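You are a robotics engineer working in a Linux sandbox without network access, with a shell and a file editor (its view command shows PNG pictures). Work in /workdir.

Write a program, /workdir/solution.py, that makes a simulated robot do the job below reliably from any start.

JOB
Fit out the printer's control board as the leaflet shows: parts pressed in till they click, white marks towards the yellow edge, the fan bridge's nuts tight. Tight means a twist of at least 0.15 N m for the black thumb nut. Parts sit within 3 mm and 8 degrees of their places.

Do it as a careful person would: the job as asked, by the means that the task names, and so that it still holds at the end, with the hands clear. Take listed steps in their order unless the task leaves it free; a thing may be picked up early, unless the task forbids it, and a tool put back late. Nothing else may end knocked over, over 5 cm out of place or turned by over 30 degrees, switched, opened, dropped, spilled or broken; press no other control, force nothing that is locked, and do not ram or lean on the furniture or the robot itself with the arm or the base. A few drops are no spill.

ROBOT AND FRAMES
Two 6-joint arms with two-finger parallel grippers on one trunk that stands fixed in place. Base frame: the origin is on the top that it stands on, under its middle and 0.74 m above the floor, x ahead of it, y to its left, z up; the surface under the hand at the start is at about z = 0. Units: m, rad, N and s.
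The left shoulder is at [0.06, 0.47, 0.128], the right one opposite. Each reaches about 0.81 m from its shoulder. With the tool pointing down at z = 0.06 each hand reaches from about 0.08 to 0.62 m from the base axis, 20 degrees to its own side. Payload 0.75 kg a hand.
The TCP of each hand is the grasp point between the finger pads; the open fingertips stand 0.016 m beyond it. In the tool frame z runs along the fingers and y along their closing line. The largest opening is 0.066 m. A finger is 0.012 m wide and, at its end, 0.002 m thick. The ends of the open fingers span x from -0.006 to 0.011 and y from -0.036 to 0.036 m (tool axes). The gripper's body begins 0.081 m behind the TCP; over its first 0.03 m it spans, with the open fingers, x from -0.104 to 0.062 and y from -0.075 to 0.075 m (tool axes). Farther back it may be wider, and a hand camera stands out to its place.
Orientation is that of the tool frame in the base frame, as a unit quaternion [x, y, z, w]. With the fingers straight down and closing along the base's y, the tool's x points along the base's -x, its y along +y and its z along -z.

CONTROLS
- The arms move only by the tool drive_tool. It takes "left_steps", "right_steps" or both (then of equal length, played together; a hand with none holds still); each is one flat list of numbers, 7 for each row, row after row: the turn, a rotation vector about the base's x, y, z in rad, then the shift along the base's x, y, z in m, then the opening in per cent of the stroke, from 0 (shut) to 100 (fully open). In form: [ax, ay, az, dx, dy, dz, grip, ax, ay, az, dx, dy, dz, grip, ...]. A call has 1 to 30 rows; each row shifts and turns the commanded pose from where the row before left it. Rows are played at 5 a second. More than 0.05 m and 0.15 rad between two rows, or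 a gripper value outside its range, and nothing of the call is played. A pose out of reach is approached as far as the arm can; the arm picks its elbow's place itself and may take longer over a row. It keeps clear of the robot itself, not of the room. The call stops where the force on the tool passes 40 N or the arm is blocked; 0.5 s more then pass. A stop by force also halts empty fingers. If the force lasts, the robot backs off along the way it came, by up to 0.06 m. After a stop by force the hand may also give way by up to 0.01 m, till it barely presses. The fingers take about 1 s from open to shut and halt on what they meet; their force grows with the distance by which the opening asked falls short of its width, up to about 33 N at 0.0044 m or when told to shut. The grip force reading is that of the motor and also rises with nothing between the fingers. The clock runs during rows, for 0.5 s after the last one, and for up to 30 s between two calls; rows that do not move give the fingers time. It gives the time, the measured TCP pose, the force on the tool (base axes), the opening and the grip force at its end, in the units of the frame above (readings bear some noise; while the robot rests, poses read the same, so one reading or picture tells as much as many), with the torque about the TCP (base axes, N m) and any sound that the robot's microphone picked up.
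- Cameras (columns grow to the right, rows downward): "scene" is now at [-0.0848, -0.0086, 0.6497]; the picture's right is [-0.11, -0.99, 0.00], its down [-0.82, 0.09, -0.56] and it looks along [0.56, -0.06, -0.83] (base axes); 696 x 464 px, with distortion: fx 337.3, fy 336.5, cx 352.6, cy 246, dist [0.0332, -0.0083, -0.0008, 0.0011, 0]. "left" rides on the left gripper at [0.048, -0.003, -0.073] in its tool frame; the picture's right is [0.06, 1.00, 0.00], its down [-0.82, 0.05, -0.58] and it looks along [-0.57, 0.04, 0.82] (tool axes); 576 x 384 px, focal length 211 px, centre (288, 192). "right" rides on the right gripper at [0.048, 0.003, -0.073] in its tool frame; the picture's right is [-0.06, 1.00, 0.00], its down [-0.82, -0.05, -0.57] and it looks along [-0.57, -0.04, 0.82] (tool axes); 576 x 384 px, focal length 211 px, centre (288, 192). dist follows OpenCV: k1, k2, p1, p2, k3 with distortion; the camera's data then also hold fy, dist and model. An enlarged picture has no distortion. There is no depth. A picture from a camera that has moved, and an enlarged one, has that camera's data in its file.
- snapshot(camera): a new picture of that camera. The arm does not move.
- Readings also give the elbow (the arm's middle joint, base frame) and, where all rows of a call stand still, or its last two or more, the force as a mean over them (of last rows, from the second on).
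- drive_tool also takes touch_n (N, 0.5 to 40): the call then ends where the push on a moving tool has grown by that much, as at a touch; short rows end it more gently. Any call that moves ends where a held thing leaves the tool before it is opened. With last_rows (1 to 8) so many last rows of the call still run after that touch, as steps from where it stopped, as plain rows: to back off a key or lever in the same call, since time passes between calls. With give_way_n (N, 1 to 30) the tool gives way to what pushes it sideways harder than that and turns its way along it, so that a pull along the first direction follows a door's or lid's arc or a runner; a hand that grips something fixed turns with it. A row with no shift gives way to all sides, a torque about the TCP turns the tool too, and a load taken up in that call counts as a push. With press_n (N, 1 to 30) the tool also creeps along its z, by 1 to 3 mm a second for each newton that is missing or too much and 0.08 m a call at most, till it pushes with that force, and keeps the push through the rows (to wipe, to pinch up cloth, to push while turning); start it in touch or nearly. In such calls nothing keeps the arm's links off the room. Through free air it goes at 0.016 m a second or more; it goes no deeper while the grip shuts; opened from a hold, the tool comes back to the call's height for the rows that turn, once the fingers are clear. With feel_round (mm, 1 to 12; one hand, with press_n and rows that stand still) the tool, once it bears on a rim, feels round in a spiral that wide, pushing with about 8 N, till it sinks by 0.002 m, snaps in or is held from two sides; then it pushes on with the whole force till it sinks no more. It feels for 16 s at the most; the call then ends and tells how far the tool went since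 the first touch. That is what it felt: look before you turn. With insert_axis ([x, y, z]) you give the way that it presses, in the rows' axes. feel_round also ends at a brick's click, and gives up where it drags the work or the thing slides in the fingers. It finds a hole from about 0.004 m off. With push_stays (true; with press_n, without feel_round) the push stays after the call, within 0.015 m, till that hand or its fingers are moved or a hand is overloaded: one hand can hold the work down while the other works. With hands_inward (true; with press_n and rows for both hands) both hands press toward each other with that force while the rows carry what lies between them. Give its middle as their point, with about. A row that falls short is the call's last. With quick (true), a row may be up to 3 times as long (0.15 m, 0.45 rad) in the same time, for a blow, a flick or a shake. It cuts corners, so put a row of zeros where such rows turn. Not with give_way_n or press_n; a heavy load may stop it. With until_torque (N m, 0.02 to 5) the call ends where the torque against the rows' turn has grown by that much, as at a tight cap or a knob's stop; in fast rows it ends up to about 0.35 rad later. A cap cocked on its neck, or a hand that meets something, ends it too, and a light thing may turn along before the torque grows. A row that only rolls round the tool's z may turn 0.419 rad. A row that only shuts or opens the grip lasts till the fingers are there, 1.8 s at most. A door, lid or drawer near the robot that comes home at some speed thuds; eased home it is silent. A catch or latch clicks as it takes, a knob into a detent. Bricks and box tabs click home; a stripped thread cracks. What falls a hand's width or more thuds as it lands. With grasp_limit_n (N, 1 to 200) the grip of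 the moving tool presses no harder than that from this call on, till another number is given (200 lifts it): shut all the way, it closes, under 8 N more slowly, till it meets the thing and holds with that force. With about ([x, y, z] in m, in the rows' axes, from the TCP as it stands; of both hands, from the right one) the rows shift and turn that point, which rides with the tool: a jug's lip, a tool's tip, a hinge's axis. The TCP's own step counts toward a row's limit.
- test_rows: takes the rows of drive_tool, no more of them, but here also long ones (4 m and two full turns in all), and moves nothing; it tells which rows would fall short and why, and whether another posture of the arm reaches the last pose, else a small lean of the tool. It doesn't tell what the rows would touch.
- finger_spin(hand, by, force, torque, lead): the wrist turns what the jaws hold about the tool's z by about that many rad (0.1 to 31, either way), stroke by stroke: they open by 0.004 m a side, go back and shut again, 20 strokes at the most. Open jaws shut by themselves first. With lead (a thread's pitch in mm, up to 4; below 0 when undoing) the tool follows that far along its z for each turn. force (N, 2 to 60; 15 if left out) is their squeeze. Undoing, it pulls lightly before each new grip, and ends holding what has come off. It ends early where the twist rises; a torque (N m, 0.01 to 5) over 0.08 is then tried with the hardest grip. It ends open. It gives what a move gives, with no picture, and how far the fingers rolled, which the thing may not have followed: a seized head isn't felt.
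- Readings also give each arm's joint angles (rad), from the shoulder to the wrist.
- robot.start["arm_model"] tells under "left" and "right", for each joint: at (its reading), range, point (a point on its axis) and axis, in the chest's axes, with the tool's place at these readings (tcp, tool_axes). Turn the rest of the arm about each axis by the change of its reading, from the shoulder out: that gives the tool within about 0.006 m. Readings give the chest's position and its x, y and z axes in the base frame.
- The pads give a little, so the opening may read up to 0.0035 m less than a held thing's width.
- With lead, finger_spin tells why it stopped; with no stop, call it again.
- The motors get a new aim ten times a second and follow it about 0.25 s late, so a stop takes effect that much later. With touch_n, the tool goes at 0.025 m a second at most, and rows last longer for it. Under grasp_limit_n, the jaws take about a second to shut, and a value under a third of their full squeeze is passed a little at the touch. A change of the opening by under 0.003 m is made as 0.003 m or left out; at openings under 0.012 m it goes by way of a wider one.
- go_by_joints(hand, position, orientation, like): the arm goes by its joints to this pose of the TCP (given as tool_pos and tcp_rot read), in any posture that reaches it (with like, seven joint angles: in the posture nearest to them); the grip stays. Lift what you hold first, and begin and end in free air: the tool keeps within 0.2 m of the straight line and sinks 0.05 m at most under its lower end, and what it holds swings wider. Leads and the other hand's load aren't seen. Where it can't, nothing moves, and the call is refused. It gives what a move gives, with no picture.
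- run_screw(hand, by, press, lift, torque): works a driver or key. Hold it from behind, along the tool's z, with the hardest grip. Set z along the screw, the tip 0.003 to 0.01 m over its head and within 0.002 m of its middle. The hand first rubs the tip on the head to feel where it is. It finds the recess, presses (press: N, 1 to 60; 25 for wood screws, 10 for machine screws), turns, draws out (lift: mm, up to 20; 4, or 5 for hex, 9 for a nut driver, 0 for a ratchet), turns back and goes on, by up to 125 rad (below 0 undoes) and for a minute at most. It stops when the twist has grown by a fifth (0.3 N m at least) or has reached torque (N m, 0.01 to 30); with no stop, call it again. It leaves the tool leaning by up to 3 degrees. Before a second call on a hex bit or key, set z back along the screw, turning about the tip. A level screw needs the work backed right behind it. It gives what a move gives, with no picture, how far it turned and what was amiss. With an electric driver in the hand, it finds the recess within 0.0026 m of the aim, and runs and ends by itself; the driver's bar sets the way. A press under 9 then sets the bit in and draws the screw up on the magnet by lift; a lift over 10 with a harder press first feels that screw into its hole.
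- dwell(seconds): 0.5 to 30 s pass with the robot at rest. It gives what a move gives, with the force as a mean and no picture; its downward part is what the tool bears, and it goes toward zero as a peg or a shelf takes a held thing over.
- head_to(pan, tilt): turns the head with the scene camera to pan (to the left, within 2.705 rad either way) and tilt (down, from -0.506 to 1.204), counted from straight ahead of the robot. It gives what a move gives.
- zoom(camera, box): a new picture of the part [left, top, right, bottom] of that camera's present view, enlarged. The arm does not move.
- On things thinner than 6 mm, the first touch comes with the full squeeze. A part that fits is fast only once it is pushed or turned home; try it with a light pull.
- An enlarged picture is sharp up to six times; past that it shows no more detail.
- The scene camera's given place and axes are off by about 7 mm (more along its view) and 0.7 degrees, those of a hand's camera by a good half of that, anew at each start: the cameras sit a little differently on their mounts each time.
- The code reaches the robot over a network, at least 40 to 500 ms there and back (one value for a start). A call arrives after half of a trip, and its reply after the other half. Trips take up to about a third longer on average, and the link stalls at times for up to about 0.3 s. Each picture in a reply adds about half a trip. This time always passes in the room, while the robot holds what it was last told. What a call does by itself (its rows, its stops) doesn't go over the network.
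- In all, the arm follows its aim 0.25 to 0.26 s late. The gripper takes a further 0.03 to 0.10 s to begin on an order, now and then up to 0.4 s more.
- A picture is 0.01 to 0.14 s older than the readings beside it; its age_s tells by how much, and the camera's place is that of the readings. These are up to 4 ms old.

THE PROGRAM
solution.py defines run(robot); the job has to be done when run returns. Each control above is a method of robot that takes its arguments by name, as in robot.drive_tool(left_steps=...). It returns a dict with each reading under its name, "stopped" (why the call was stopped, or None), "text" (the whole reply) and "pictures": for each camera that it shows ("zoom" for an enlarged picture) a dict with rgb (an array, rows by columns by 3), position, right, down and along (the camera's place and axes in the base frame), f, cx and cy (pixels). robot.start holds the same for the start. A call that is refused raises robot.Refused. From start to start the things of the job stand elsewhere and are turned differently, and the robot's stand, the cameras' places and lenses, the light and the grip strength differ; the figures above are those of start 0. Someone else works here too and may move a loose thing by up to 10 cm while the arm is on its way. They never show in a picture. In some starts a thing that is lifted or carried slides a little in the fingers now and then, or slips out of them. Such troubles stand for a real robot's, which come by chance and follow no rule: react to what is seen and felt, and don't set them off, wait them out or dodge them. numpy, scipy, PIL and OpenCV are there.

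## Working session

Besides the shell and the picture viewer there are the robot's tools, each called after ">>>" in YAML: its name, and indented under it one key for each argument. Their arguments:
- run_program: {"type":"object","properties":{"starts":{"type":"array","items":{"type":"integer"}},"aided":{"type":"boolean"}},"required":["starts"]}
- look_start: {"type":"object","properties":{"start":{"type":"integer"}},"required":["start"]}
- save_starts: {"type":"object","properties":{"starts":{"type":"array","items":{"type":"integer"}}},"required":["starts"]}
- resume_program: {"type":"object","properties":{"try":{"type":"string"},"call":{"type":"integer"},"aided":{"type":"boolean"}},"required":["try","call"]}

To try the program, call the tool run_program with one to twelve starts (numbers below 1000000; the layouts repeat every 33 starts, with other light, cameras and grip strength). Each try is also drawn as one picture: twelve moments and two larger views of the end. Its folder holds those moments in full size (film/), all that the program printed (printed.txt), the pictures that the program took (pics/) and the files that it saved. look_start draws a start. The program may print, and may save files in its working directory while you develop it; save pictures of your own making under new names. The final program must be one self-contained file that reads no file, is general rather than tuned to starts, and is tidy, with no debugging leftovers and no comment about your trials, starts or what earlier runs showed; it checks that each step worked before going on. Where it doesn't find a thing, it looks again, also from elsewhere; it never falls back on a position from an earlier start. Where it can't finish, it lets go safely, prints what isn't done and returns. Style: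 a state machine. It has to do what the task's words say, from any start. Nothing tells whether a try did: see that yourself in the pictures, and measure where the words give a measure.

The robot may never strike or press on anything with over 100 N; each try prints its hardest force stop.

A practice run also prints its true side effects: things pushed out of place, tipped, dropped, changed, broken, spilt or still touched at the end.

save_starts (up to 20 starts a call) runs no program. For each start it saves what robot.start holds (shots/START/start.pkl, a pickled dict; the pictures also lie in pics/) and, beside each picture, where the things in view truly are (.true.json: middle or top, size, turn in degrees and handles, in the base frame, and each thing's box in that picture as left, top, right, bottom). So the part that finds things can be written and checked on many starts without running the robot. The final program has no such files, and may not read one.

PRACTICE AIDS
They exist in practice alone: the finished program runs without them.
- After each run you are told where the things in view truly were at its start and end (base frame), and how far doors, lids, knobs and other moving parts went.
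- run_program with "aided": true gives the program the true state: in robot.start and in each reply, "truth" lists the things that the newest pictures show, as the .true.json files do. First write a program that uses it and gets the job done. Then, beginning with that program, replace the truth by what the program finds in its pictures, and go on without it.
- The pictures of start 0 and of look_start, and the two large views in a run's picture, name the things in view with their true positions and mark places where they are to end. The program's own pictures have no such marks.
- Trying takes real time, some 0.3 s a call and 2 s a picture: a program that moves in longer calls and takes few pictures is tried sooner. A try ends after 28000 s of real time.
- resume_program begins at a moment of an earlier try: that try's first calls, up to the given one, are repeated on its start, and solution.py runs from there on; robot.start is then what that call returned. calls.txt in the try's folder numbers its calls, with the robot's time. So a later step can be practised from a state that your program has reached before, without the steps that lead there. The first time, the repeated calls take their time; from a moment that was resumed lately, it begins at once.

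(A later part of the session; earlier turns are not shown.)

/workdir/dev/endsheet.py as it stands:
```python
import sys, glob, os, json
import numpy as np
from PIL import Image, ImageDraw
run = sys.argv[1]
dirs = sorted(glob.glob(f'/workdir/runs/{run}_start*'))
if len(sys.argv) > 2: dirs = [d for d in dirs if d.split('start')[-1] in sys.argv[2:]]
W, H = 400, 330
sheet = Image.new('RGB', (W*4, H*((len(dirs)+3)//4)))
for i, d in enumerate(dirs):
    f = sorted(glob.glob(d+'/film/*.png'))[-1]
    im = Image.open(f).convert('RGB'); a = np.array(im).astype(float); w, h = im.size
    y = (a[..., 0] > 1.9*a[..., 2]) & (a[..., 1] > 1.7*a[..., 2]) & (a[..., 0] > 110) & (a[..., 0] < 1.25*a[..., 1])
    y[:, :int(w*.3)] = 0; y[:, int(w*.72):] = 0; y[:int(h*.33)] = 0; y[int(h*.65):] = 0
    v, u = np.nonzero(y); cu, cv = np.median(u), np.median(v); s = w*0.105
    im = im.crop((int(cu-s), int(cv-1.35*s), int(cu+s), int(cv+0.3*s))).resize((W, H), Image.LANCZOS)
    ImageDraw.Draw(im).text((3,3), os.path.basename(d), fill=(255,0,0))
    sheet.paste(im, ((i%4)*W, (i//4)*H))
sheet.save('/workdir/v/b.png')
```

View /workdir/v/a.png

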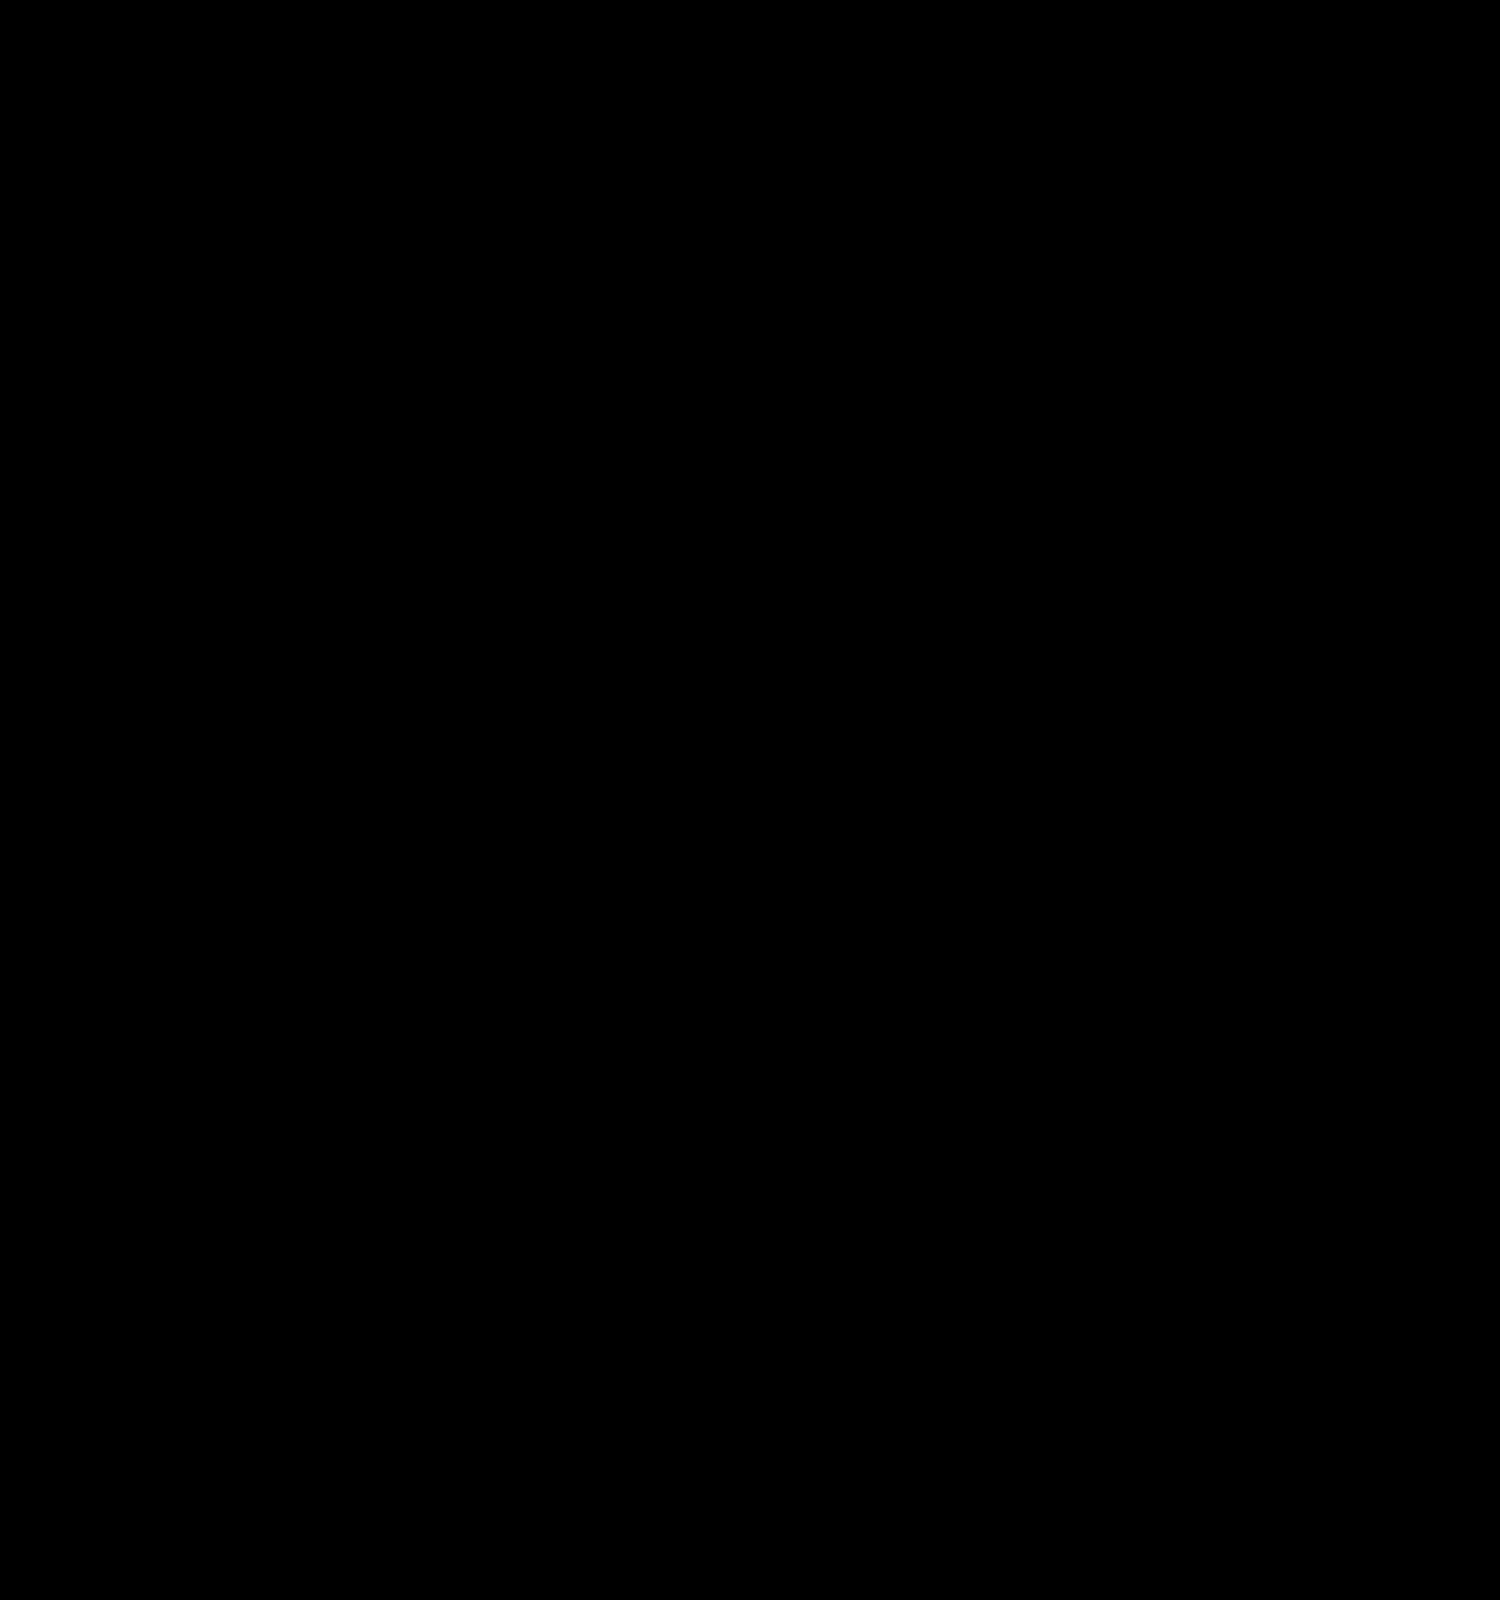

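```bash
cd /tmp && python3 /workdir/dev/driversheet.py 050 216,.377,.004,2 217,.375,-.046,1 218,.379,-.095,0 219,.379,.001,1 220,.384,-.049,-1 221,.377,-.098,1 222,.378,-.098,0 223,.375,-.150,2
```

```text
216 [('122_', '142_'), ('202_', '220_'), ('262_', '276_'), ('309_', '324_'), ('366_', '381_'), ('1277', '1289')]
217 [('102_', '141_'), ('176_', '195_'), ('239_', '255_'), ('290_', '309_'), ('345_', '377_')]
218 [('110_', '180_'), ('220_', '239_'), ('309_', '327_'), ('370_', '383_'), ('1714', '1723'), ('1746', '1756'), ('1902', '1915'), ('1963', '1985')]
219 [('127_', '148_'), ('181_', '196_'), ('235_', '252_'), ('289_', '306_'), ('339_', '354_'), ('1039', '1049')]
220 [('111_', '127_'), ('187_', '265_'), ('293_', '311_'), ('349_', '362_'), ('386_', '404_')]
221 [('107_', '143_'), ('179_', '192_'), ('237_', '253_'), ('290_', '318_'), ('356_', '375_'), ('1099', '1138'), ('1257', '1333')]
222 [('128_', '147_'), ('203_', '219_'), ('253_', '270_'), ('304_', '323_'), ('363_', '382_'), ('1241', '1287'), ('1449', '1486')]
223 [('126_', '145_'), ('170_', '227_'), ('273_', '287_'), ('324_', '353_'), ('378_', '398_'), ('1185', '1207'), ('1235', '1259'), ('1284', '1291'), ('1437', '1509')]
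```

View /workdir/v/a.png

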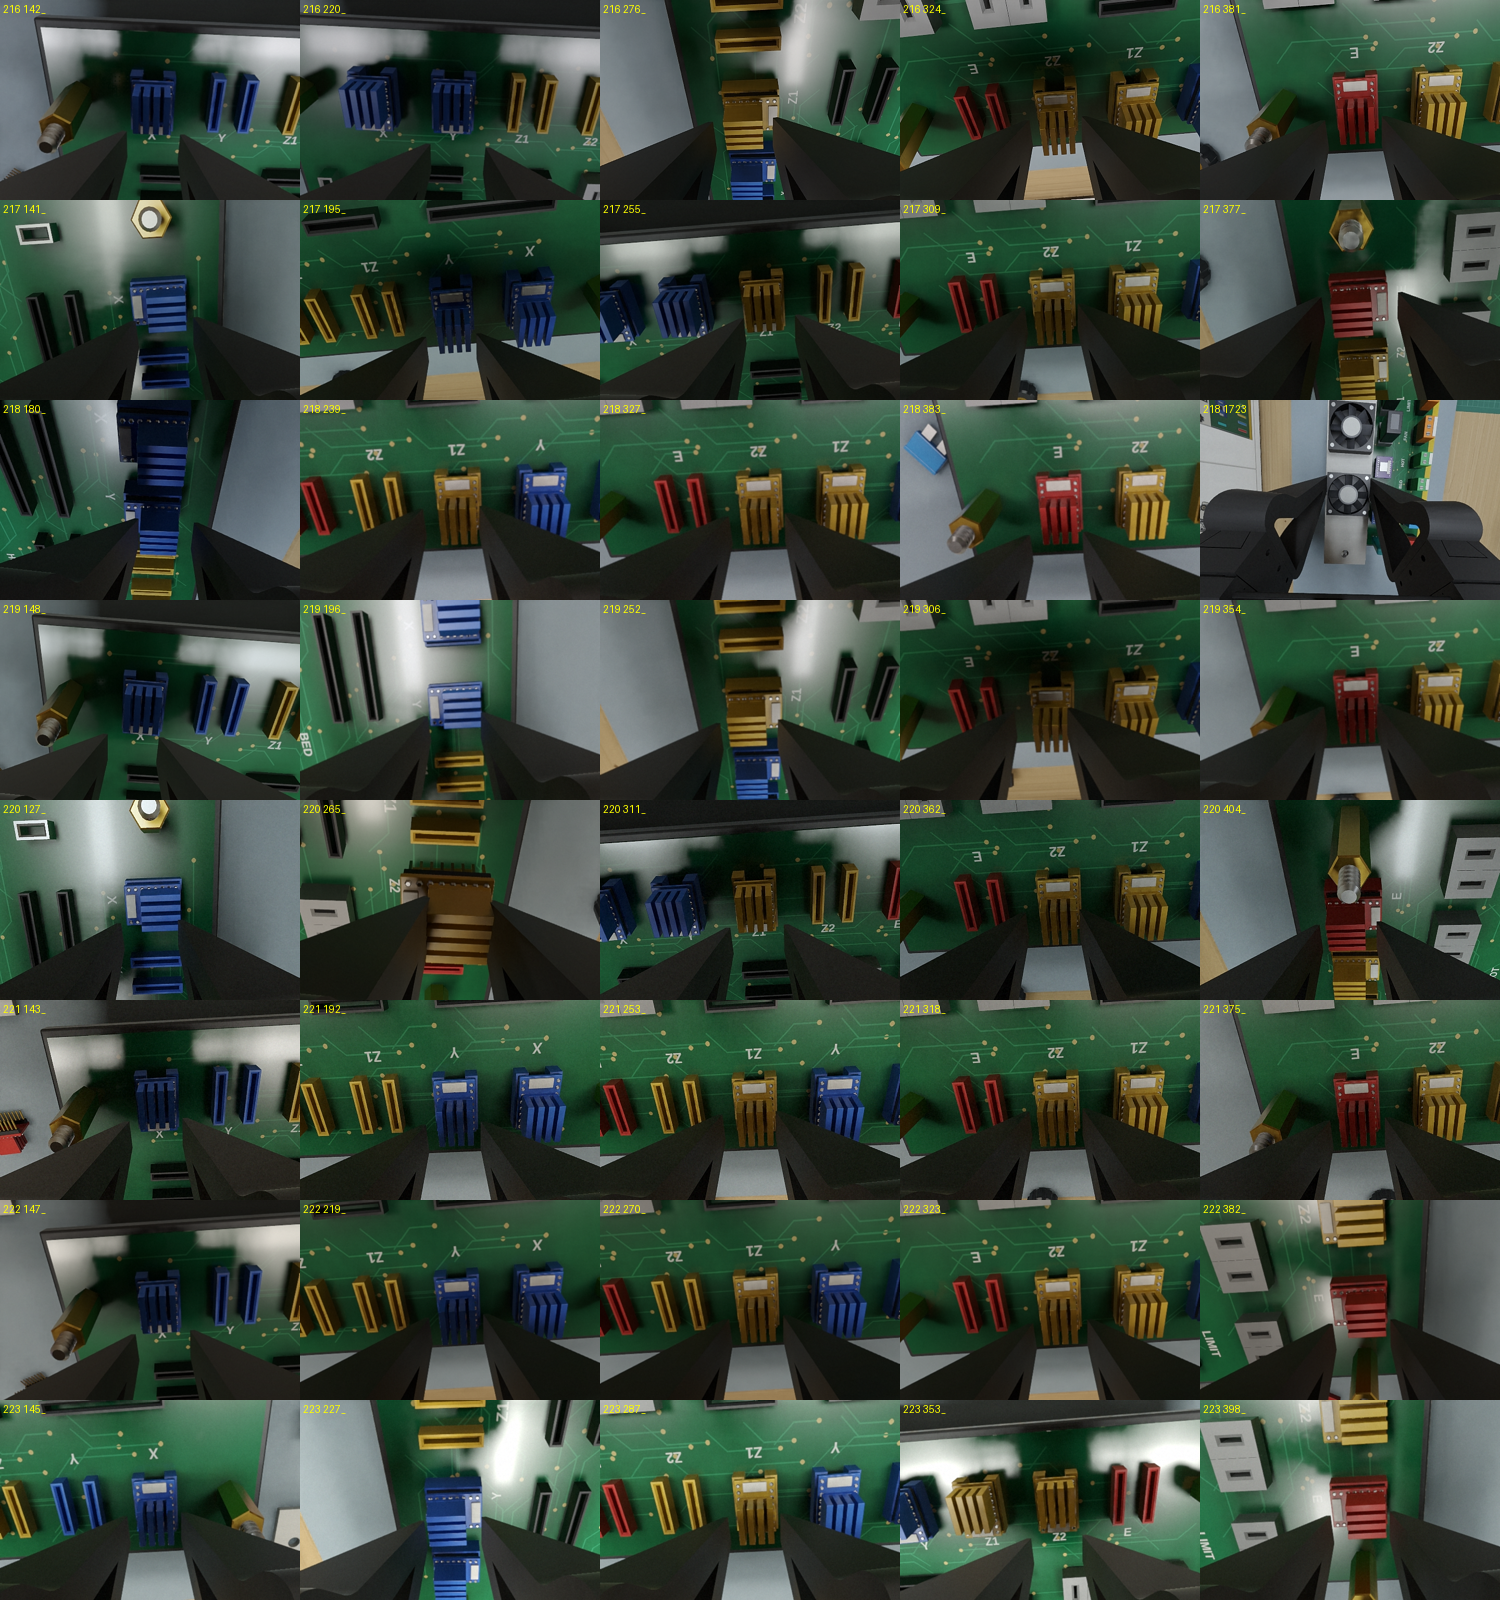

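>>> run_program:
  starts: [224,225,226,227,228,229,230,231]

```text
start 224: the program ran to its end; ended at 2306 s after 1349 calls; force stops 0; side effects: none; picture: runs/051_start224/film.png
truly, at the start (base frame, m): fan bridge middle [0.435, 0.245, 0.016], turned -90.0 degrees; blue driver module middle [0.36, 0.33, 0.02], turned -90.0 degrees; blue driver module middle [0.304, 0.335, 0.016], turned 21.0 degrees; gold driver module middle [0.356, 0.181, 0.016], turned -128.0 degrees; gold driver module middle [0.313, 0.146, 0.016], turned 28.0 degrees; red driver module middle [0.301, 0.27, 0.016], turned -122.0 degrees; processor module middle [0.496, 0.307, 0.007], turned -92.0 degrees; wireless module middle [0.363, 0.276, 0.015], turned 35.0 degrees; plug-in relay middle [0.253, 0.404, 0.008], turned -12.0 degrees; plug-in relay middle [0.177, 0.173, 0.008], turned -124.0 degrees; red fuse middle [0.366, -0.358, 0.011], turned 5.0 degrees; blue fuse middle [0.067, -0.304, 0.003], turned -126.0 degrees; yellow fuse middle [0.347, -0.401, 0.003], turned 170.0 degrees; green terminal block middle [0.224, -0.261, 0.015], turned -144.0 degrees; green terminal block middle [0.033, -0.211, 0.007], turned 157.0 degrees; orange terminal block middle [0.115, -0.207, 0.007], turned -75.0 degrees
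truly, at the end (base frame, m): fan bridge middle [0.378, 0.001, 0.103], turned 90.0 degrees; processor module middle [0.334, 0.049, 0.072], turned -90.0 degrees; wireless module middle [0.335, -0.002, 0.071], turned -90.0 degrees; plug-in relay middle [0.335, -0.043, 0.08], turned 91.0 degrees; plug-in relay middle [0.335, -0.08, 0.08], turned -90.0 degrees; red fuse middle [0.29, 0.09, 0.074], turned -89.0 degrees; blue fuse middle [0.29, 0.068, 0.074], turned 90.0 degrees; yellow fuse middle [0.29, 0.046, 0.074], turned -90.0 degrees; green terminal block middle [0.291, 0.016, 0.075], turned -90.0 degrees; green terminal block middle [0.291, -0.013, 0.075], turned -90.0 degrees; orange terminal block middle [0.291, -0.084, 0.075], turned -89.0 degrees; orange terminal block middle [0.291, -0.047, 0.075], turned -90.0 degrees; firmware dongle middle [0.334, 0.093, 0.084], turned -91.0 degrees; black thumb nut middle [0.378, 0.096, 0.108], turned 122.0 degrees; black thumb nut middle [0.379, -0.094, 0.108], turned -123.0 degrees; yellow cloth middle [0.31, -0.631, 0.021], its own corners [[0.252, -0.695, 0.001], [0.227, -0.628, 0.001], [0.382, -0.64, 0.001], [0.358, -0.745, 0.002]], 24% lying open
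insert: the green terminal block does not go in
pick: the fan bridge is not where it was
put_down: the thumb nut had to be set down

start 225: the program ran to its end; ended at 2058 s after 1311 calls; force stops 0; side effects: none; picture: runs/051_start225/film.png
truly, at the start (base frame, m): fan bridge middle [0.435, 0.145, 0.016], turned -90.0 degrees; blue driver module middle [0.301, 0.148, 0.016], turned 31.0 degrees; blue driver module middle [0.387, 0.26, 0.016], turned 87.0 degrees; gold driver module middle [0.348, 0.226, 0.016], turned -14.0 degrees; gold driver module middle [0.335, 0.29, 0.011], turned 78.0 degrees; red driver module middle [0.314, 0.089, 0.016], turned 97.0 degrees; processor module middle [0.514, 0.227, 0.007], turned 92.0 degrees; wireless module middle [0.309, 0.054, 0.015], turned 170.0 degrees; plug-in relay middle [0.177, 0.312, 0.008], turned 138.0 degrees; plug-in relay middle [0.226, 0.134, 0.016], turned 24.0 degrees; red fuse middle [0.335, -0.34, 0.011], turned -60.0 degrees; blue fuse middle [0.342, -0.411, 0.011], turned -129.0 degrees; yellow fuse middle [0.175, -0.291, 0.003], turned 45.0 degrees; green terminal block middle [0.314, -0.443, 0.015], turned 81.0 degrees; green terminal block middle [0.324, -0.532, 0.007], turned -130.0 degrees; orange terminal block middle [0.229, -0.441, 0.015], turned 105.0 degrees
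truly, at the end (base frame, m): fan bridge middle [0.379, -0.099, 0.103], turned -89.0 degrees; gold driver module middle [0.38, -0.099, 0.076], turned -90.0 degrees; processor module middle [0.335, -0.052, 0.071], turned -90.0 degrees; wireless module middle [0.336, -0.103, 0.071], turned -90.0 degrees; plug-in relay middle [0.336, -0.181, 0.08], turned -90.0 degrees; plug-in relay middle [0.336, -0.144, 0.08], turned 90.0 degrees; red fuse middle [0.291, -0.01, 0.074], turned 90.0 degrees; blue fuse middle [0.291, -0.032, 0.074], turned 91.0 degrees; yellow fuse middle [0.291, -0.054, 0.074], turned 90.0 degrees; green terminal block middle [0.292, -0.113, 0.075], turned -90.0 degrees; green terminal block middle [0.292, -0.084, 0.075], turned -89.0 degrees; orange terminal block middle [0.292, -0.184, 0.075], turned -90.0 degrees; orange terminal block middle [0.292, -0.147, 0.075], turned -89.0 degrees; firmware dongle middle [0.335, -0.008, 0.084], turned 91.0 degrees; black thumb nut middle [0.379, -0.004, 0.108], turned 77.0 degrees; black thumb nut middle [0.38, -0.194, 0.108], turned 77.0 degrees
hand_over: the other hand does not see the processor
hand_over: the processor is not as it was

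start 226: the program ran to its end; ended at 2243 s after 1297 calls; force stops 0; side effects: none; picture: runs/051_start226/film.png
truly, at the start (base frame, m): fan bridge middle [0.435, 0.245, 0.016], turned -90.0 degrees; blue driver module middle [0.295, 0.171, 0.016], turned 28.0 degrees; blue driver module middle [0.384, 0.33, 0.016], turned -13.0 degrees; gold driver module middle [0.337, 0.352, 0.016], turned 67.0 degrees; gold driver module middle [0.36, 0.195, 0.02], turned -90.0 degrees; red driver module middle [0.307, 0.302, 0.016], turned 72.0 degrees; processor module middle [0.35, 0.242, 0.015], turned -41.0 degrees; wireless module middle [0.3, 0.225, 0.015], turned -90.0 degrees; plug-in relay middle [0.32, 0.48, 0.008], turned 174.0 degrees; plug-in relay middle [0.185, 0.212, 0.013], turned -41.0 degrees; red fuse middle [0.251, -0.367, 0.011], turned -113.0 degrees; blue fuse middle [0.337, -0.14, 0.011], turned 40.0 degrees; yellow fuse middle [0.111, -0.296, 0.003], turned -24.0 degrees; green terminal block middle [0.203, -0.4, 0.007], turned 40.0 degrees; green terminal block middle [0.339, -0.381, 0.007], turned 101.0 degrees; orange terminal block middle [0.278, -0.173, 0.015], turned -72.0 degrees
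truly, at the end (base frame, m): fan bridge middle [0.375, 0.003, 0.103], turned 90.0 degrees; blue driver module middle [0.375, 0.066, 0.076], turned -90.0 degrees; blue driver module middle [0.375, 0.034, 0.075], turned -90.0 degrees; gold driver module middle [0.375, -0.03, 0.076], turned -90.0 degrees; gold driver module middle [0.375, 0.002, 0.076], turned -90.0 degrees; red driver module middle [0.375, -0.062, 0.076], turned -90.0 degrees; processor module middle [0.331, 0.05, 0.071], turned -90.0 degrees; wireless module middle [0.331, -0.001, 0.071], turned -90.0 degrees; plug-in relay middle [0.331, -0.079, 0.08], turned 90.0 degrees; plug-in relay middle [0.331, -0.042, 0.08], turned -90.0 degrees; red fuse middle [0.288, 0.092, 0.074], turned 90.0 degrees; blue fuse middle [0.287, 0.07, 0.074], turned 89.0 degrees; yellow fuse middle [0.288, 0.048, 0.074], turned -90.0 degrees; green terminal block middle [0.287, 0.018, 0.075], turned -90.0 degrees; green terminal block middle [0.287, -0.011, 0.075], turned -90.0 degrees; orange terminal block middle [0.287, -0.045, 0.075], turned -90.0 degrees
pick: the blue fuse is not where it was
pick: the thumb nut is not as it was

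start 227: the program ran to its end; ended at 2154 s after 1370 calls; force stops 2, the hardest at 47 N; side effects: none; picture: runs/051_start227/film.png
truly, at the start (base frame, m): fan bridge middle [0.435, 0.245, 0.016], turned -90.0 degrees; blue driver module middle [0.305, 0.187, 0.016], turned 147.0 degrees; blue driver module middle [0.351, 0.145, 0.016], turned 112.0 degrees; gold driver module middle [0.484, 0.348, 0.016], turned -67.0 degrees; gold driver module middle [0.347, 0.221, 0.016], turned -159.0 degrees; red driver module middle [0.322, 0.294, 0.016], turned -111.0 degrees; processor module middle [0.32, 0.377, 0.013], turned -46.0 degrees; wireless module middle [0.3, 0.225, 0.015], turned -90.0 degrees; plug-in relay middle [0.113, 0.296, 0.008], turned 51.0 degrees; plug-in relay middle [0.257, 0.166, 0.016], turned 39.0 degrees; red fuse middle [0.367, -0.391, 0.003], turned -121.0 degrees; blue fuse middle [0.247, -0.381, 0.003], turned -178.0 degrees; yellow fuse middle [0.149, -0.311, 0.003], turned -25.0 degrees; green terminal block middle [0.234, -0.423, 0.007], turned 55.0 degrees; green terminal block middle [0.354, -0.359, 0.015], turned 43.0 degrees; orange terminal block middle [0.204, -0.274, 0.015], turned 98.0 degrees
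truly, at the end (base frame, m): fan bridge middle [0.375, 0.003, 0.103], turned -90.0 degrees; processor module middle [0.331, 0.05, 0.071], turned -90.0 degrees; wireless module middle [0.331, -0.001, 0.071], turned -89.0 degrees; plug-in relay middle [0.331, -0.079, 0.08], turned 90.0 degrees; plug-in relay middle [0.331, -0.042, 0.08], turned -90.0 degrees; red fuse middle [0.287, 0.092, 0.074], turned -90.0 degrees; blue fuse middle [0.287, 0.07, 0.074], turned 90.0 degrees; yellow fuse middle [0.287, 0.048, 0.074], turned -90.0 degrees; green terminal block middle [0.287, 0.018, 0.075], turned -90.0 degrees; green terminal block middle [0.287, -0.011, 0.075], turned -90.0 degrees; orange terminal block middle [0.288, -0.082, 0.075], turned -90.0 degrees; orange terminal block middle [0.288, -0.045, 0.075], turned -90.0 degrees; firmware dongle middle [0.331, 0.094, 0.084], turned 90.0 degrees; black thumb nut middle [0.376, -0.093, 0.108], turned 90.0 degrees; black thumb nut middle [0.375, 0.097, 0.108], turned -160.0 degrees; yellow cloth middle [0.31, -0.631, 0.021], its own corners [[0.252, -0.695, 0.001], [0.227, -0.628, 0.001], [0.382, -0.64, 0.001], [0.358, -0.745, 0.002]], 24% lying open
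pick: a fingertip meets something on its way to the blue fuse
pick: stopped in row 5 (right hand): the force on the tool passed its limit at 47 N (the readings are from after the stop); the commanded pose is now the measured one
pick: stopped in row 5 (right hand): the force on the tool passed its limit at 43 N (the readings are from after the stop); the commanded pose is now the measured one
put_down: the thumb nut had to be set down

start 228: the program ran to its end; ended at 2072 s after 1376 calls; force stops 0; side effects: none; picture: runs/051_start228/film.png
truly, at the start (base frame, m): fan bridge middle [0.435, 0.245, 0.016], turned -90.0 degrees; blue driver module middle [0.39, 0.329, 0.016], turned 90.0 degrees; blue driver module middle [0.342, 0.244, 0.016], turned -18.0 degrees; gold driver module middle [0.302, 0.156, 0.016], turned 139.0 degrees; gold driver module middle [0.36, 0.195, 0.02], turned -90.0 degrees; red driver module middle [0.505, 0.278, 0.009], turned -8.0 degrees; processor module middle [0.334, 0.344, 0.015], turned -74.0 degrees; wireless module middle [0.3, 0.225, 0.015], turned -90.0 degrees; plug-in relay middle [0.207, 0.408, 0.008], turned 138.0 degrees; plug-in relay middle [0.208, 0.23, 0.016], turned 52.0 degrees; red fuse middle [0.257, -0.261, 0.011], turned 163.0 degrees; blue fuse middle [0.331, -0.151, 0.011], turned -175.0 degrees; yellow fuse middle [0.219, -0.446, 0.003], turned -54.0 degrees; green terminal block middle [0.203, -0.131, 0.015], turned 17.0 degrees; green terminal block middle [0.215, -0.289, 0.015], turned -20.0 degrees; orange terminal block middle [0.253, -0.368, 0.015], turned 15.0 degrees
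truly, at the end (base frame, m): fan bridge middle [0.377, 0.002, 0.103], turned 90.0 degrees; processor module middle [0.334, 0.05, 0.071], turned -90.0 degrees; wireless module middle [0.334, -0.001, 0.071], turned -89.0 degrees; plug-in relay middle [0.333, -0.08, 0.08], turned -90.0 degrees; plug-in relay middle [0.333, -0.043, 0.08], turned 90.0 degrees; red fuse middle [0.289, 0.091, 0.074], turned 89.0 degrees; blue fuse middle [0.289, 0.069, 0.074], turned 90.0 degrees; yellow fuse middle [0.289, 0.047, 0.074], turned 90.0 degrees; green terminal block middle [0.29, 0.017, 0.075], turned -90.0 degrees; green terminal block middle [0.29, -0.012, 0.075], turned -90.0 degrees; orange terminal block middle [0.29, -0.083, 0.075], turned -90.0 degrees; orange terminal block middle [0.29, -0.046, 0.075], turned -90.0 degrees; firmware dongle middle [0.333, 0.093, 0.084], turned -90.0 degrees; black thumb nut middle [0.377, 0.096, 0.108], turned 11.0 degrees; black thumb nut middle [0.378, -0.094, 0.108], turned -20.0 degrees; yellow cloth middle [0.309, -0.631, 0.021], its own corners [[0.252, -0.695, 0.001], [0.227, -0.628, 0.001], [0.382, -0.64, 0.001], [0.358, -0.745, 0.002]], 24% lying open
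hand_over: stopped in row 15 (left hand): the held thing left the tool; the commanded pose is now the measured one
inspect: the blue driver has slipped out
check: the gold driver does not sit home
insert: stopped in row 14 (left hand): the held thing left the tool; the commanded pose is now the measured one
inspect: the processor has slipped out
hand_over: the thumb nut is not as it was

start 229: the program ran to its end; ended at 2209 s after 1256 calls; force stops 0; side effects: none; picture: runs/051_start229/film.png
truly, at the start (base frame, m): fan bridge middle [0.435, 0.195, 0.016], turned -90.0 degrees; blue driver module middle [0.498, 0.184, 0.01], turned 5.0 degrees; blue driver module middle [0.36, 0.235, 0.02], turned -90.0 degrees; gold driver module middle [0.352, 0.193, 0.016], turned -45.0 degrees; gold driver module middle [0.31, 0.157, 0.016], turned -2.0 degrees; red driver module middle [0.306, 0.113, 0.016], turned -147.0 degrees; processor module middle [0.3, 0.255, 0.015], turned -90.0 degrees; wireless module middle [0.309, 0.335, 0.007], turned -86.0 degrees; plug-in relay middle [0.216, 0.245, 0.016], turned -157.0 degrees; plug-in relay middle [0.108, 0.106, 0.008], turned -90.0 degrees; red fuse middle [0.105, -0.254, 0.003], turned -49.0 degrees; blue fuse middle [0.274, -0.476, 0.003], turned 64.0 degrees; yellow fuse middle [0.161, -0.38, 0.003], turned 12.0 degrees; green terminal block middle [0.147, -0.234, 0.007], turned -77.0 degrees; green terminal block middle [0.322, -0.308, 0.015], turned 3.0 degrees; orange terminal block middle [0.356, -0.367, 0.015], turned 62.0 degrees
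truly, at the end (base frame, m): fan bridge middle [0.379, -0.051, 0.103], turned -91.0 degrees; blue driver module middle [0.381, 0.012, 0.076], turned -91.0 degrees; blue driver module middle [0.38, -0.02, 0.076], turned -91.0 degrees; gold driver module middle [0.379, -0.084, 0.076], turned -91.0 degrees; gold driver module middle [0.379, -0.052, 0.076], turned -91.0 degrees; red driver module middle [0.378, -0.116, 0.075], turned -91.0 degrees; processor module middle [0.337, -0.002, 0.071], turned -91.0 degrees; wireless module middle [0.336, -0.054, 0.071], turned -91.0 degrees; plug-in relay middle [0.334, -0.095, 0.08], turned -91.0 degrees; plug-in relay middle [0.333, -0.132, 0.08], turned -92.0 degrees; red fuse middle [0.293, 0.041, 0.074], turned -91.0 degrees; blue fuse middle [0.293, 0.019, 0.074], turned 89.0 degrees; yellow fuse middle [0.292, -0.003, 0.074], turned -91.0 degrees; green terminal block middle [0.291, -0.062, 0.075], turned -91.0 degrees; green terminal block middle [0.292, -0.033, 0.075], turned -92.0 degrees; orange terminal block middle [0.291, -0.096, 0.075], turned -91.0 degrees
hand_over: stopped in row 17 (left hand): the held thing left the tool; the commanded pose is now the measured one
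inspect: the red driver has slipped out
check: the wireless module does not sit home
put_down: the thumb nut had to be set down

start 230: the program ran to its end; ended at 2574 s after 1315 calls; force stops 0; side effects: none; picture: runs/051_start230/film.png
truly, at the start (base frame, m): fan bridge middle [0.435, 0.145, 0.016], turned -90.0 degrees; blue driver module middle [0.364, 0.104, 0.016], turned 99.0 degrees; blue driver module middle [0.338, 0.263, 0.016], turned 102.0 degrees; gold driver module middle [0.324, 0.349, 0.012], turned 146.0 degrees; gold driver module middle [0.486, 0.235, 0.016], turned -94.0 degrees; red driver module middle [0.377, 0.213, 0.016], turned -107.0 degrees; processor module middle [0.306, 0.115, 0.015], turned -2.0 degrees; wireless module middle [0.302, 0.067, 0.015], turned 154.0 degrees; plug-in relay middle [0.125, 0.286, 0.008], turned 117.0 degrees; plug-in relay middle [0.255, 0.147, 0.016], turned -159.0 degrees; red fuse middle [0.371, -0.553, 0.003], turned -36.0 degrees; blue fuse middle [0.349, -0.297, 0.011], turned -171.0 degrees; yellow fuse middle [0.191, -0.342, 0.009], turned 171.0 degrees; green terminal block middle [0.357, -0.502, 0.007], turned -132.0 degrees; green terminal block middle [0.356, -0.236, 0.015], turned -119.0 degrees; orange terminal block middle [0.082, -0.292, 0.007], turned -24.0 degrees
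truly, at the end (base frame, m): fan bridge middle [0.381, -0.101, 0.103], turned -91.0 degrees; blue driver module middle [0.381, -0.069, 0.076], turned -91.0 degrees; blue driver module middle [0.382, -0.037, 0.075], turned -91.0 degrees; gold driver module middle [0.381, -0.101, 0.076], turned -91.0 degrees; gold driver module middle [0.381, -0.133, 0.075], turned -91.0 degrees; red driver module middle [0.38, -0.165, 0.076], turned -91.0 degrees; processor module middle [0.337, -0.052, 0.072], turned -91.0 degrees; wireless module middle [0.337, -0.104, 0.071], turned -91.0 degrees; plug-in relay middle [0.336, -0.181, 0.08], turned 89.0 degrees; plug-in relay middle [0.336, -0.144, 0.08], turned -90.0 degrees; red fuse middle [0.293, -0.01, 0.074], turned 89.0 degrees; blue fuse middle [0.293, -0.032, 0.074], turned 90.0 degrees; yellow fuse middle [0.293, -0.054, 0.074], turned -90.0 degrees; green terminal block middle [0.293, -0.113, 0.075], turned -90.0 degrees; green terminal block middle [0.293, -0.084, 0.075], turned -90.0 degrees; orange terminal block middle [0.292, -0.184, 0.075], turned -90.0 degrees
pick: the gold driver is not where it was
hand_over: the green terminal block is not as it was

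start 231: the program ran to its end; ended at 2082 s after 1310 calls; force stops 0; side effects: none; picture: runs/051_start231/film.png
truly, at the start (base frame, m): fan bridge middle [0.385, 0.245, 0.016], turned -90.0 degrees; blue driver module middle [0.255, 0.2, 0.016], turned -123.0 degrees; blue driver module middle [0.261, 0.388, 0.012], turned 67.0 degrees; gold driver module middle [0.259, 0.14, 0.016], turned -19.0 degrees; gold driver module middle [0.334, 0.378, 0.012], turned 90.0 degrees; red driver module middle [0.333, 0.262, 0.016], turned 0.0 degrees; processor module middle [0.265, 0.274, 0.015], turned 78.0 degrees; wireless module middle [0.446, 0.289, 0.009], turned 135.0 degrees; plug-in relay middle [0.082, 0.29, 0.008], turned -135.0 degrees; plug-in relay middle [0.082, 0.13, 0.008], turned 13.0 degrees; red fuse middle [0.152, -0.218, 0.011], turned 135.0 degrees; blue fuse middle [0.232, -0.191, 0.011], turned -176.0 degrees; yellow fuse middle [0.285, -0.245, 0.011], turned -3.0 degrees; green terminal block middle [0.316, -0.367, 0.015], turned -116.0 degrees; green terminal block middle [0.155, -0.313, 0.015], turned -96.0 degrees; orange terminal block middle [0.091, -0.132, 0.007], turned 165.0 degrees
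truly, at the end (base frame, m): fan bridge middle [0.325, 0.004, 0.103], turned -88.0 degrees; gold driver module middle [0.326, 0.003, 0.076], turned -88.0 degrees; red driver module middle [0.328, -0.061, 0.076], turned -88.0 degrees; processor module middle [0.28, 0.05, 0.071], turned -88.0 degrees; wireless module middle [0.282, -0.001, 0.071], turned -87.0 degrees; plug-in relay middle [0.283, -0.042, 0.08], turned -87.0 degrees; plug-in relay middle [0.285, -0.079, 0.08], turned 93.0 degrees; red fuse middle [0.234, 0.09, 0.074], turned 92.0 degrees; blue fuse middle [0.235, 0.068, 0.074], turned 92.0 degrees; yellow fuse middle [0.236, 0.046, 0.074], turned 92.0 degrees; green terminal block middle [0.238, 0.016, 0.075], turned -88.0 degrees; green terminal block middle [0.239, -0.013, 0.075], turned -88.0 degrees; orange terminal block middle [0.241, -0.084, 0.075], turned -88.0 degrees; orange terminal block middle [0.24, -0.047, 0.075], turned -88.0 degrees; firmware dongle middle [0.278, 0.094, 0.084], turned 92.0 degrees; black thumb nut middle [0.322, 0.098, 0.108], turned 52.0 degrees
pick: the gold driver is not where it was
hand_over: stopped in row 13 (right hand): the held thing left the tool; the commanded pose is now the measured one
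inspect: the green terminal block has slipped out
pick: the thumb nut is not as it was
put_down: the thumb nut had to be set down
```

```bash
cd /tmp && python3 /workdir/dev/endsheet.py 051; python3 /workdir/dev/driversheet.py 051 224,.378,.001,0 225,.379,-.099,1 226,.375,.003,0 227,.375,.003,0 228,.377,.002,0 229,.379,-.051,-1 230,.381,-.101,-1 231,.325,.004,2; grep -l "Not " /workdir/runs/05[01]_start*/printed.txt; cmp /workdir/solution.py /workdir/bak/solution_050.py && echo same
```

```text
224 [('125_', '180_'), ('223_', '235_'), ('281_', '299_'), ('335_', '366_'), ('1132', '1148'), ('1381', '1391')]
225 [('113_', '133_'), ('169_', '189_'), ('234_', '248_'), ('280_', '298_'), ('340_', '354_'), ('1070', '1086'), ('1115', '1144'), ('1271', '1355')]
226 [('135_', '154_'), ('191_', '228_'), ('251_', '269_'), ('304_', '317_'), ('357_', '371_')]
227 [('125_', '142_'), ('182_', '201_'), ('239_', '254_'), ('300_', '315_'), ('351_', '388_'), ('558_', '574_'), ('1083', '1104')]
228 [('142_', '161_'), ('197_', '216_'), ('258_', '273_'), ('296_', '388_'), ('429_', '450_'), ('1262', '1263')]
229 [('112_', '183_'), ('218_', '231_'), ('278_', '292_'), ('347_', '366_'), ('1294', '1323')]
230 [('113_', '147_'), ('184_', '205_'), ('254_', '284_'), ('321_', '337_'), ('372_', '388_'), ('1108', '1121'), ('1288', '1369')]
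231 [('123_', '142_'), ('176_', '197_'), ('251_', '268_'), ('310_', '325_'), ('366_', '381_'), ('1081', '1094')]
same
```

View /workdir/v/b.png

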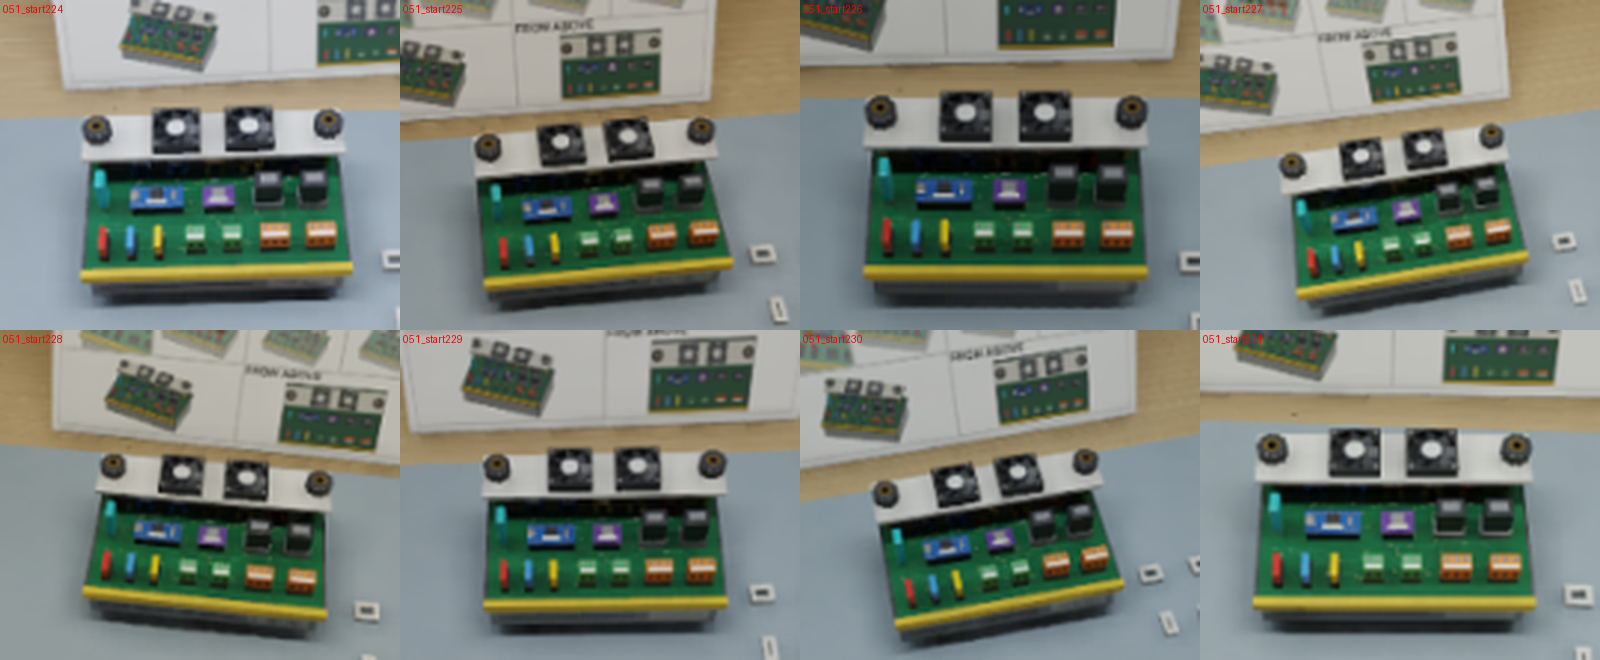

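View /workdir/v/a.png

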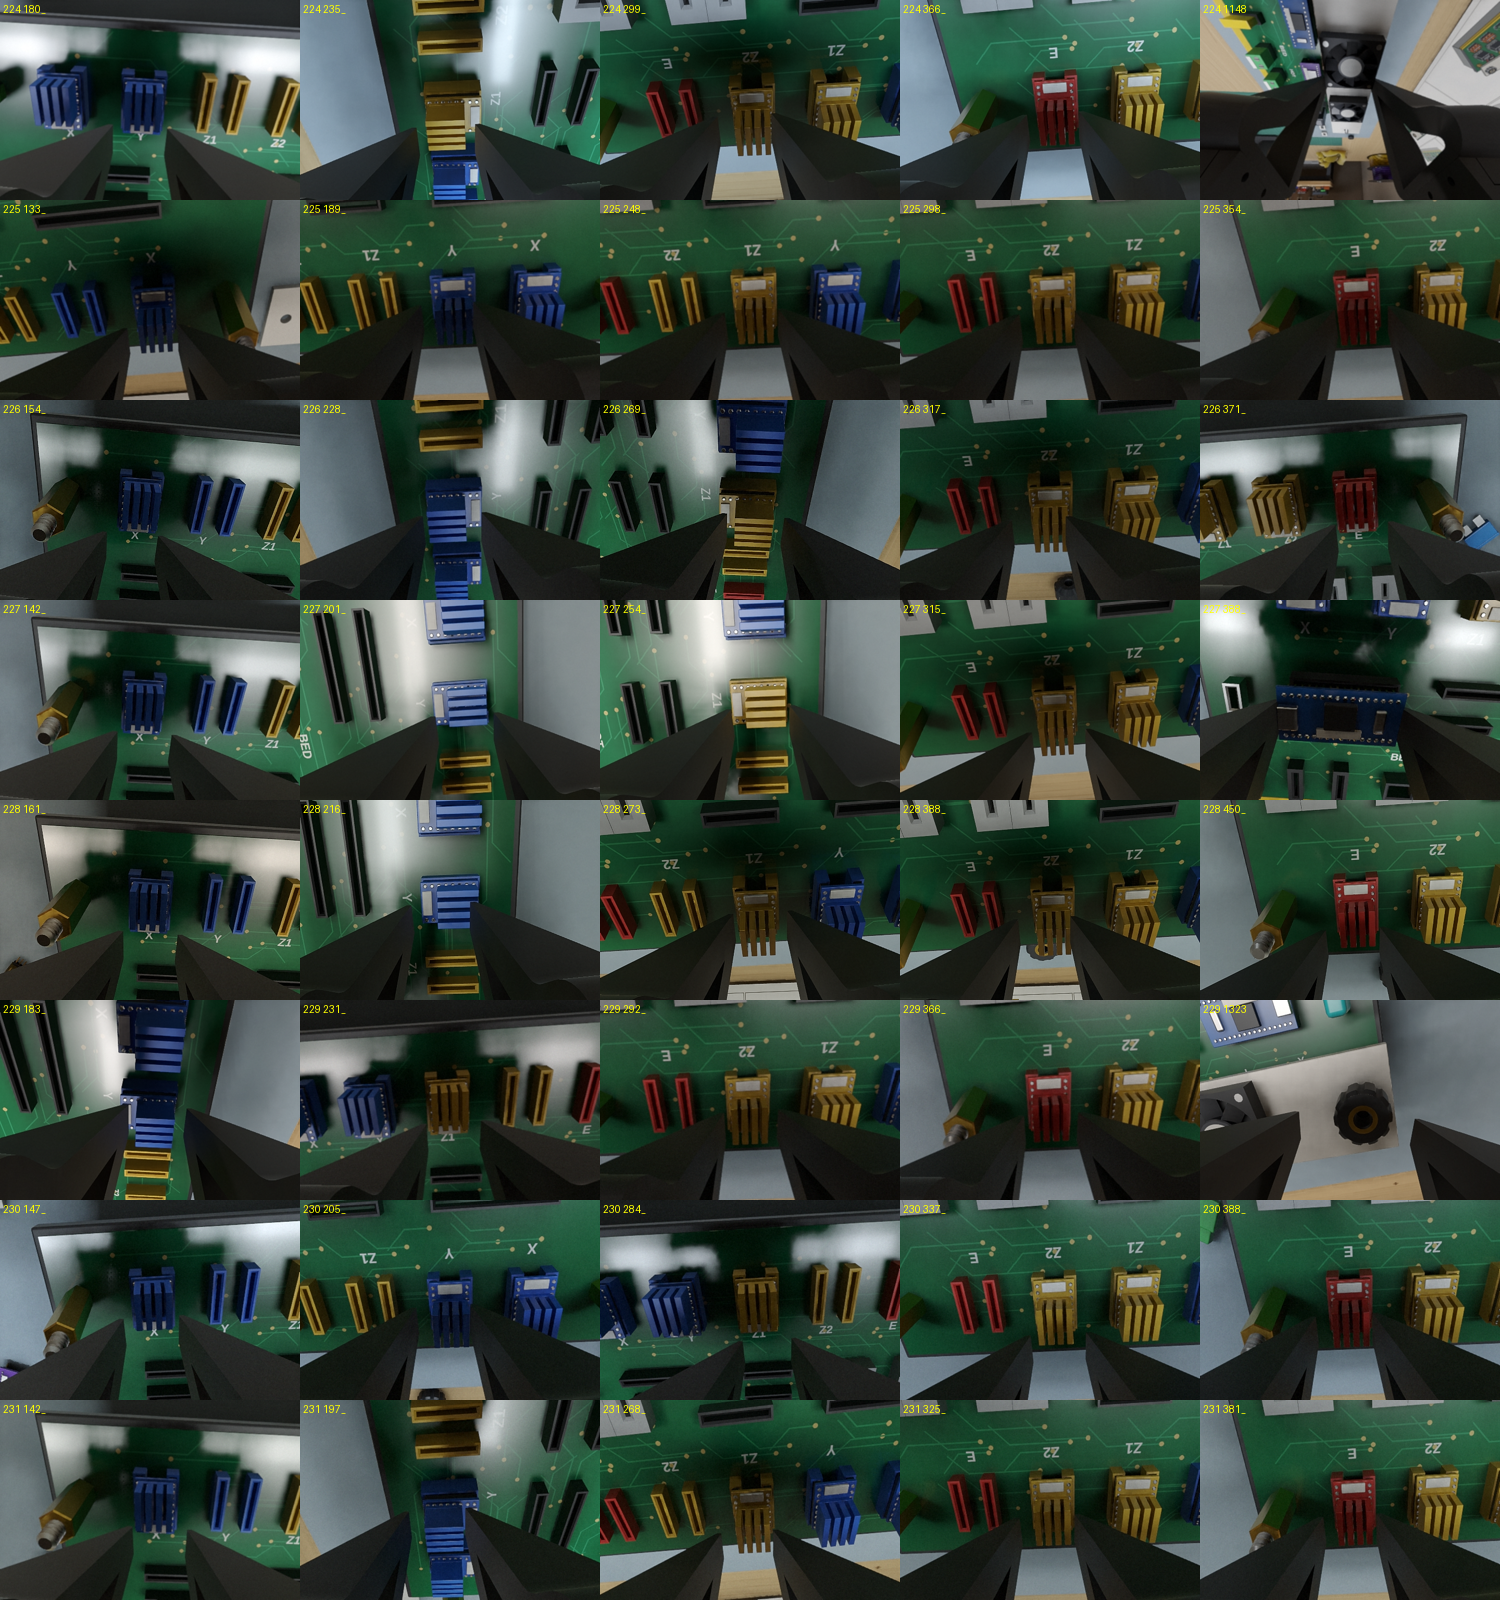

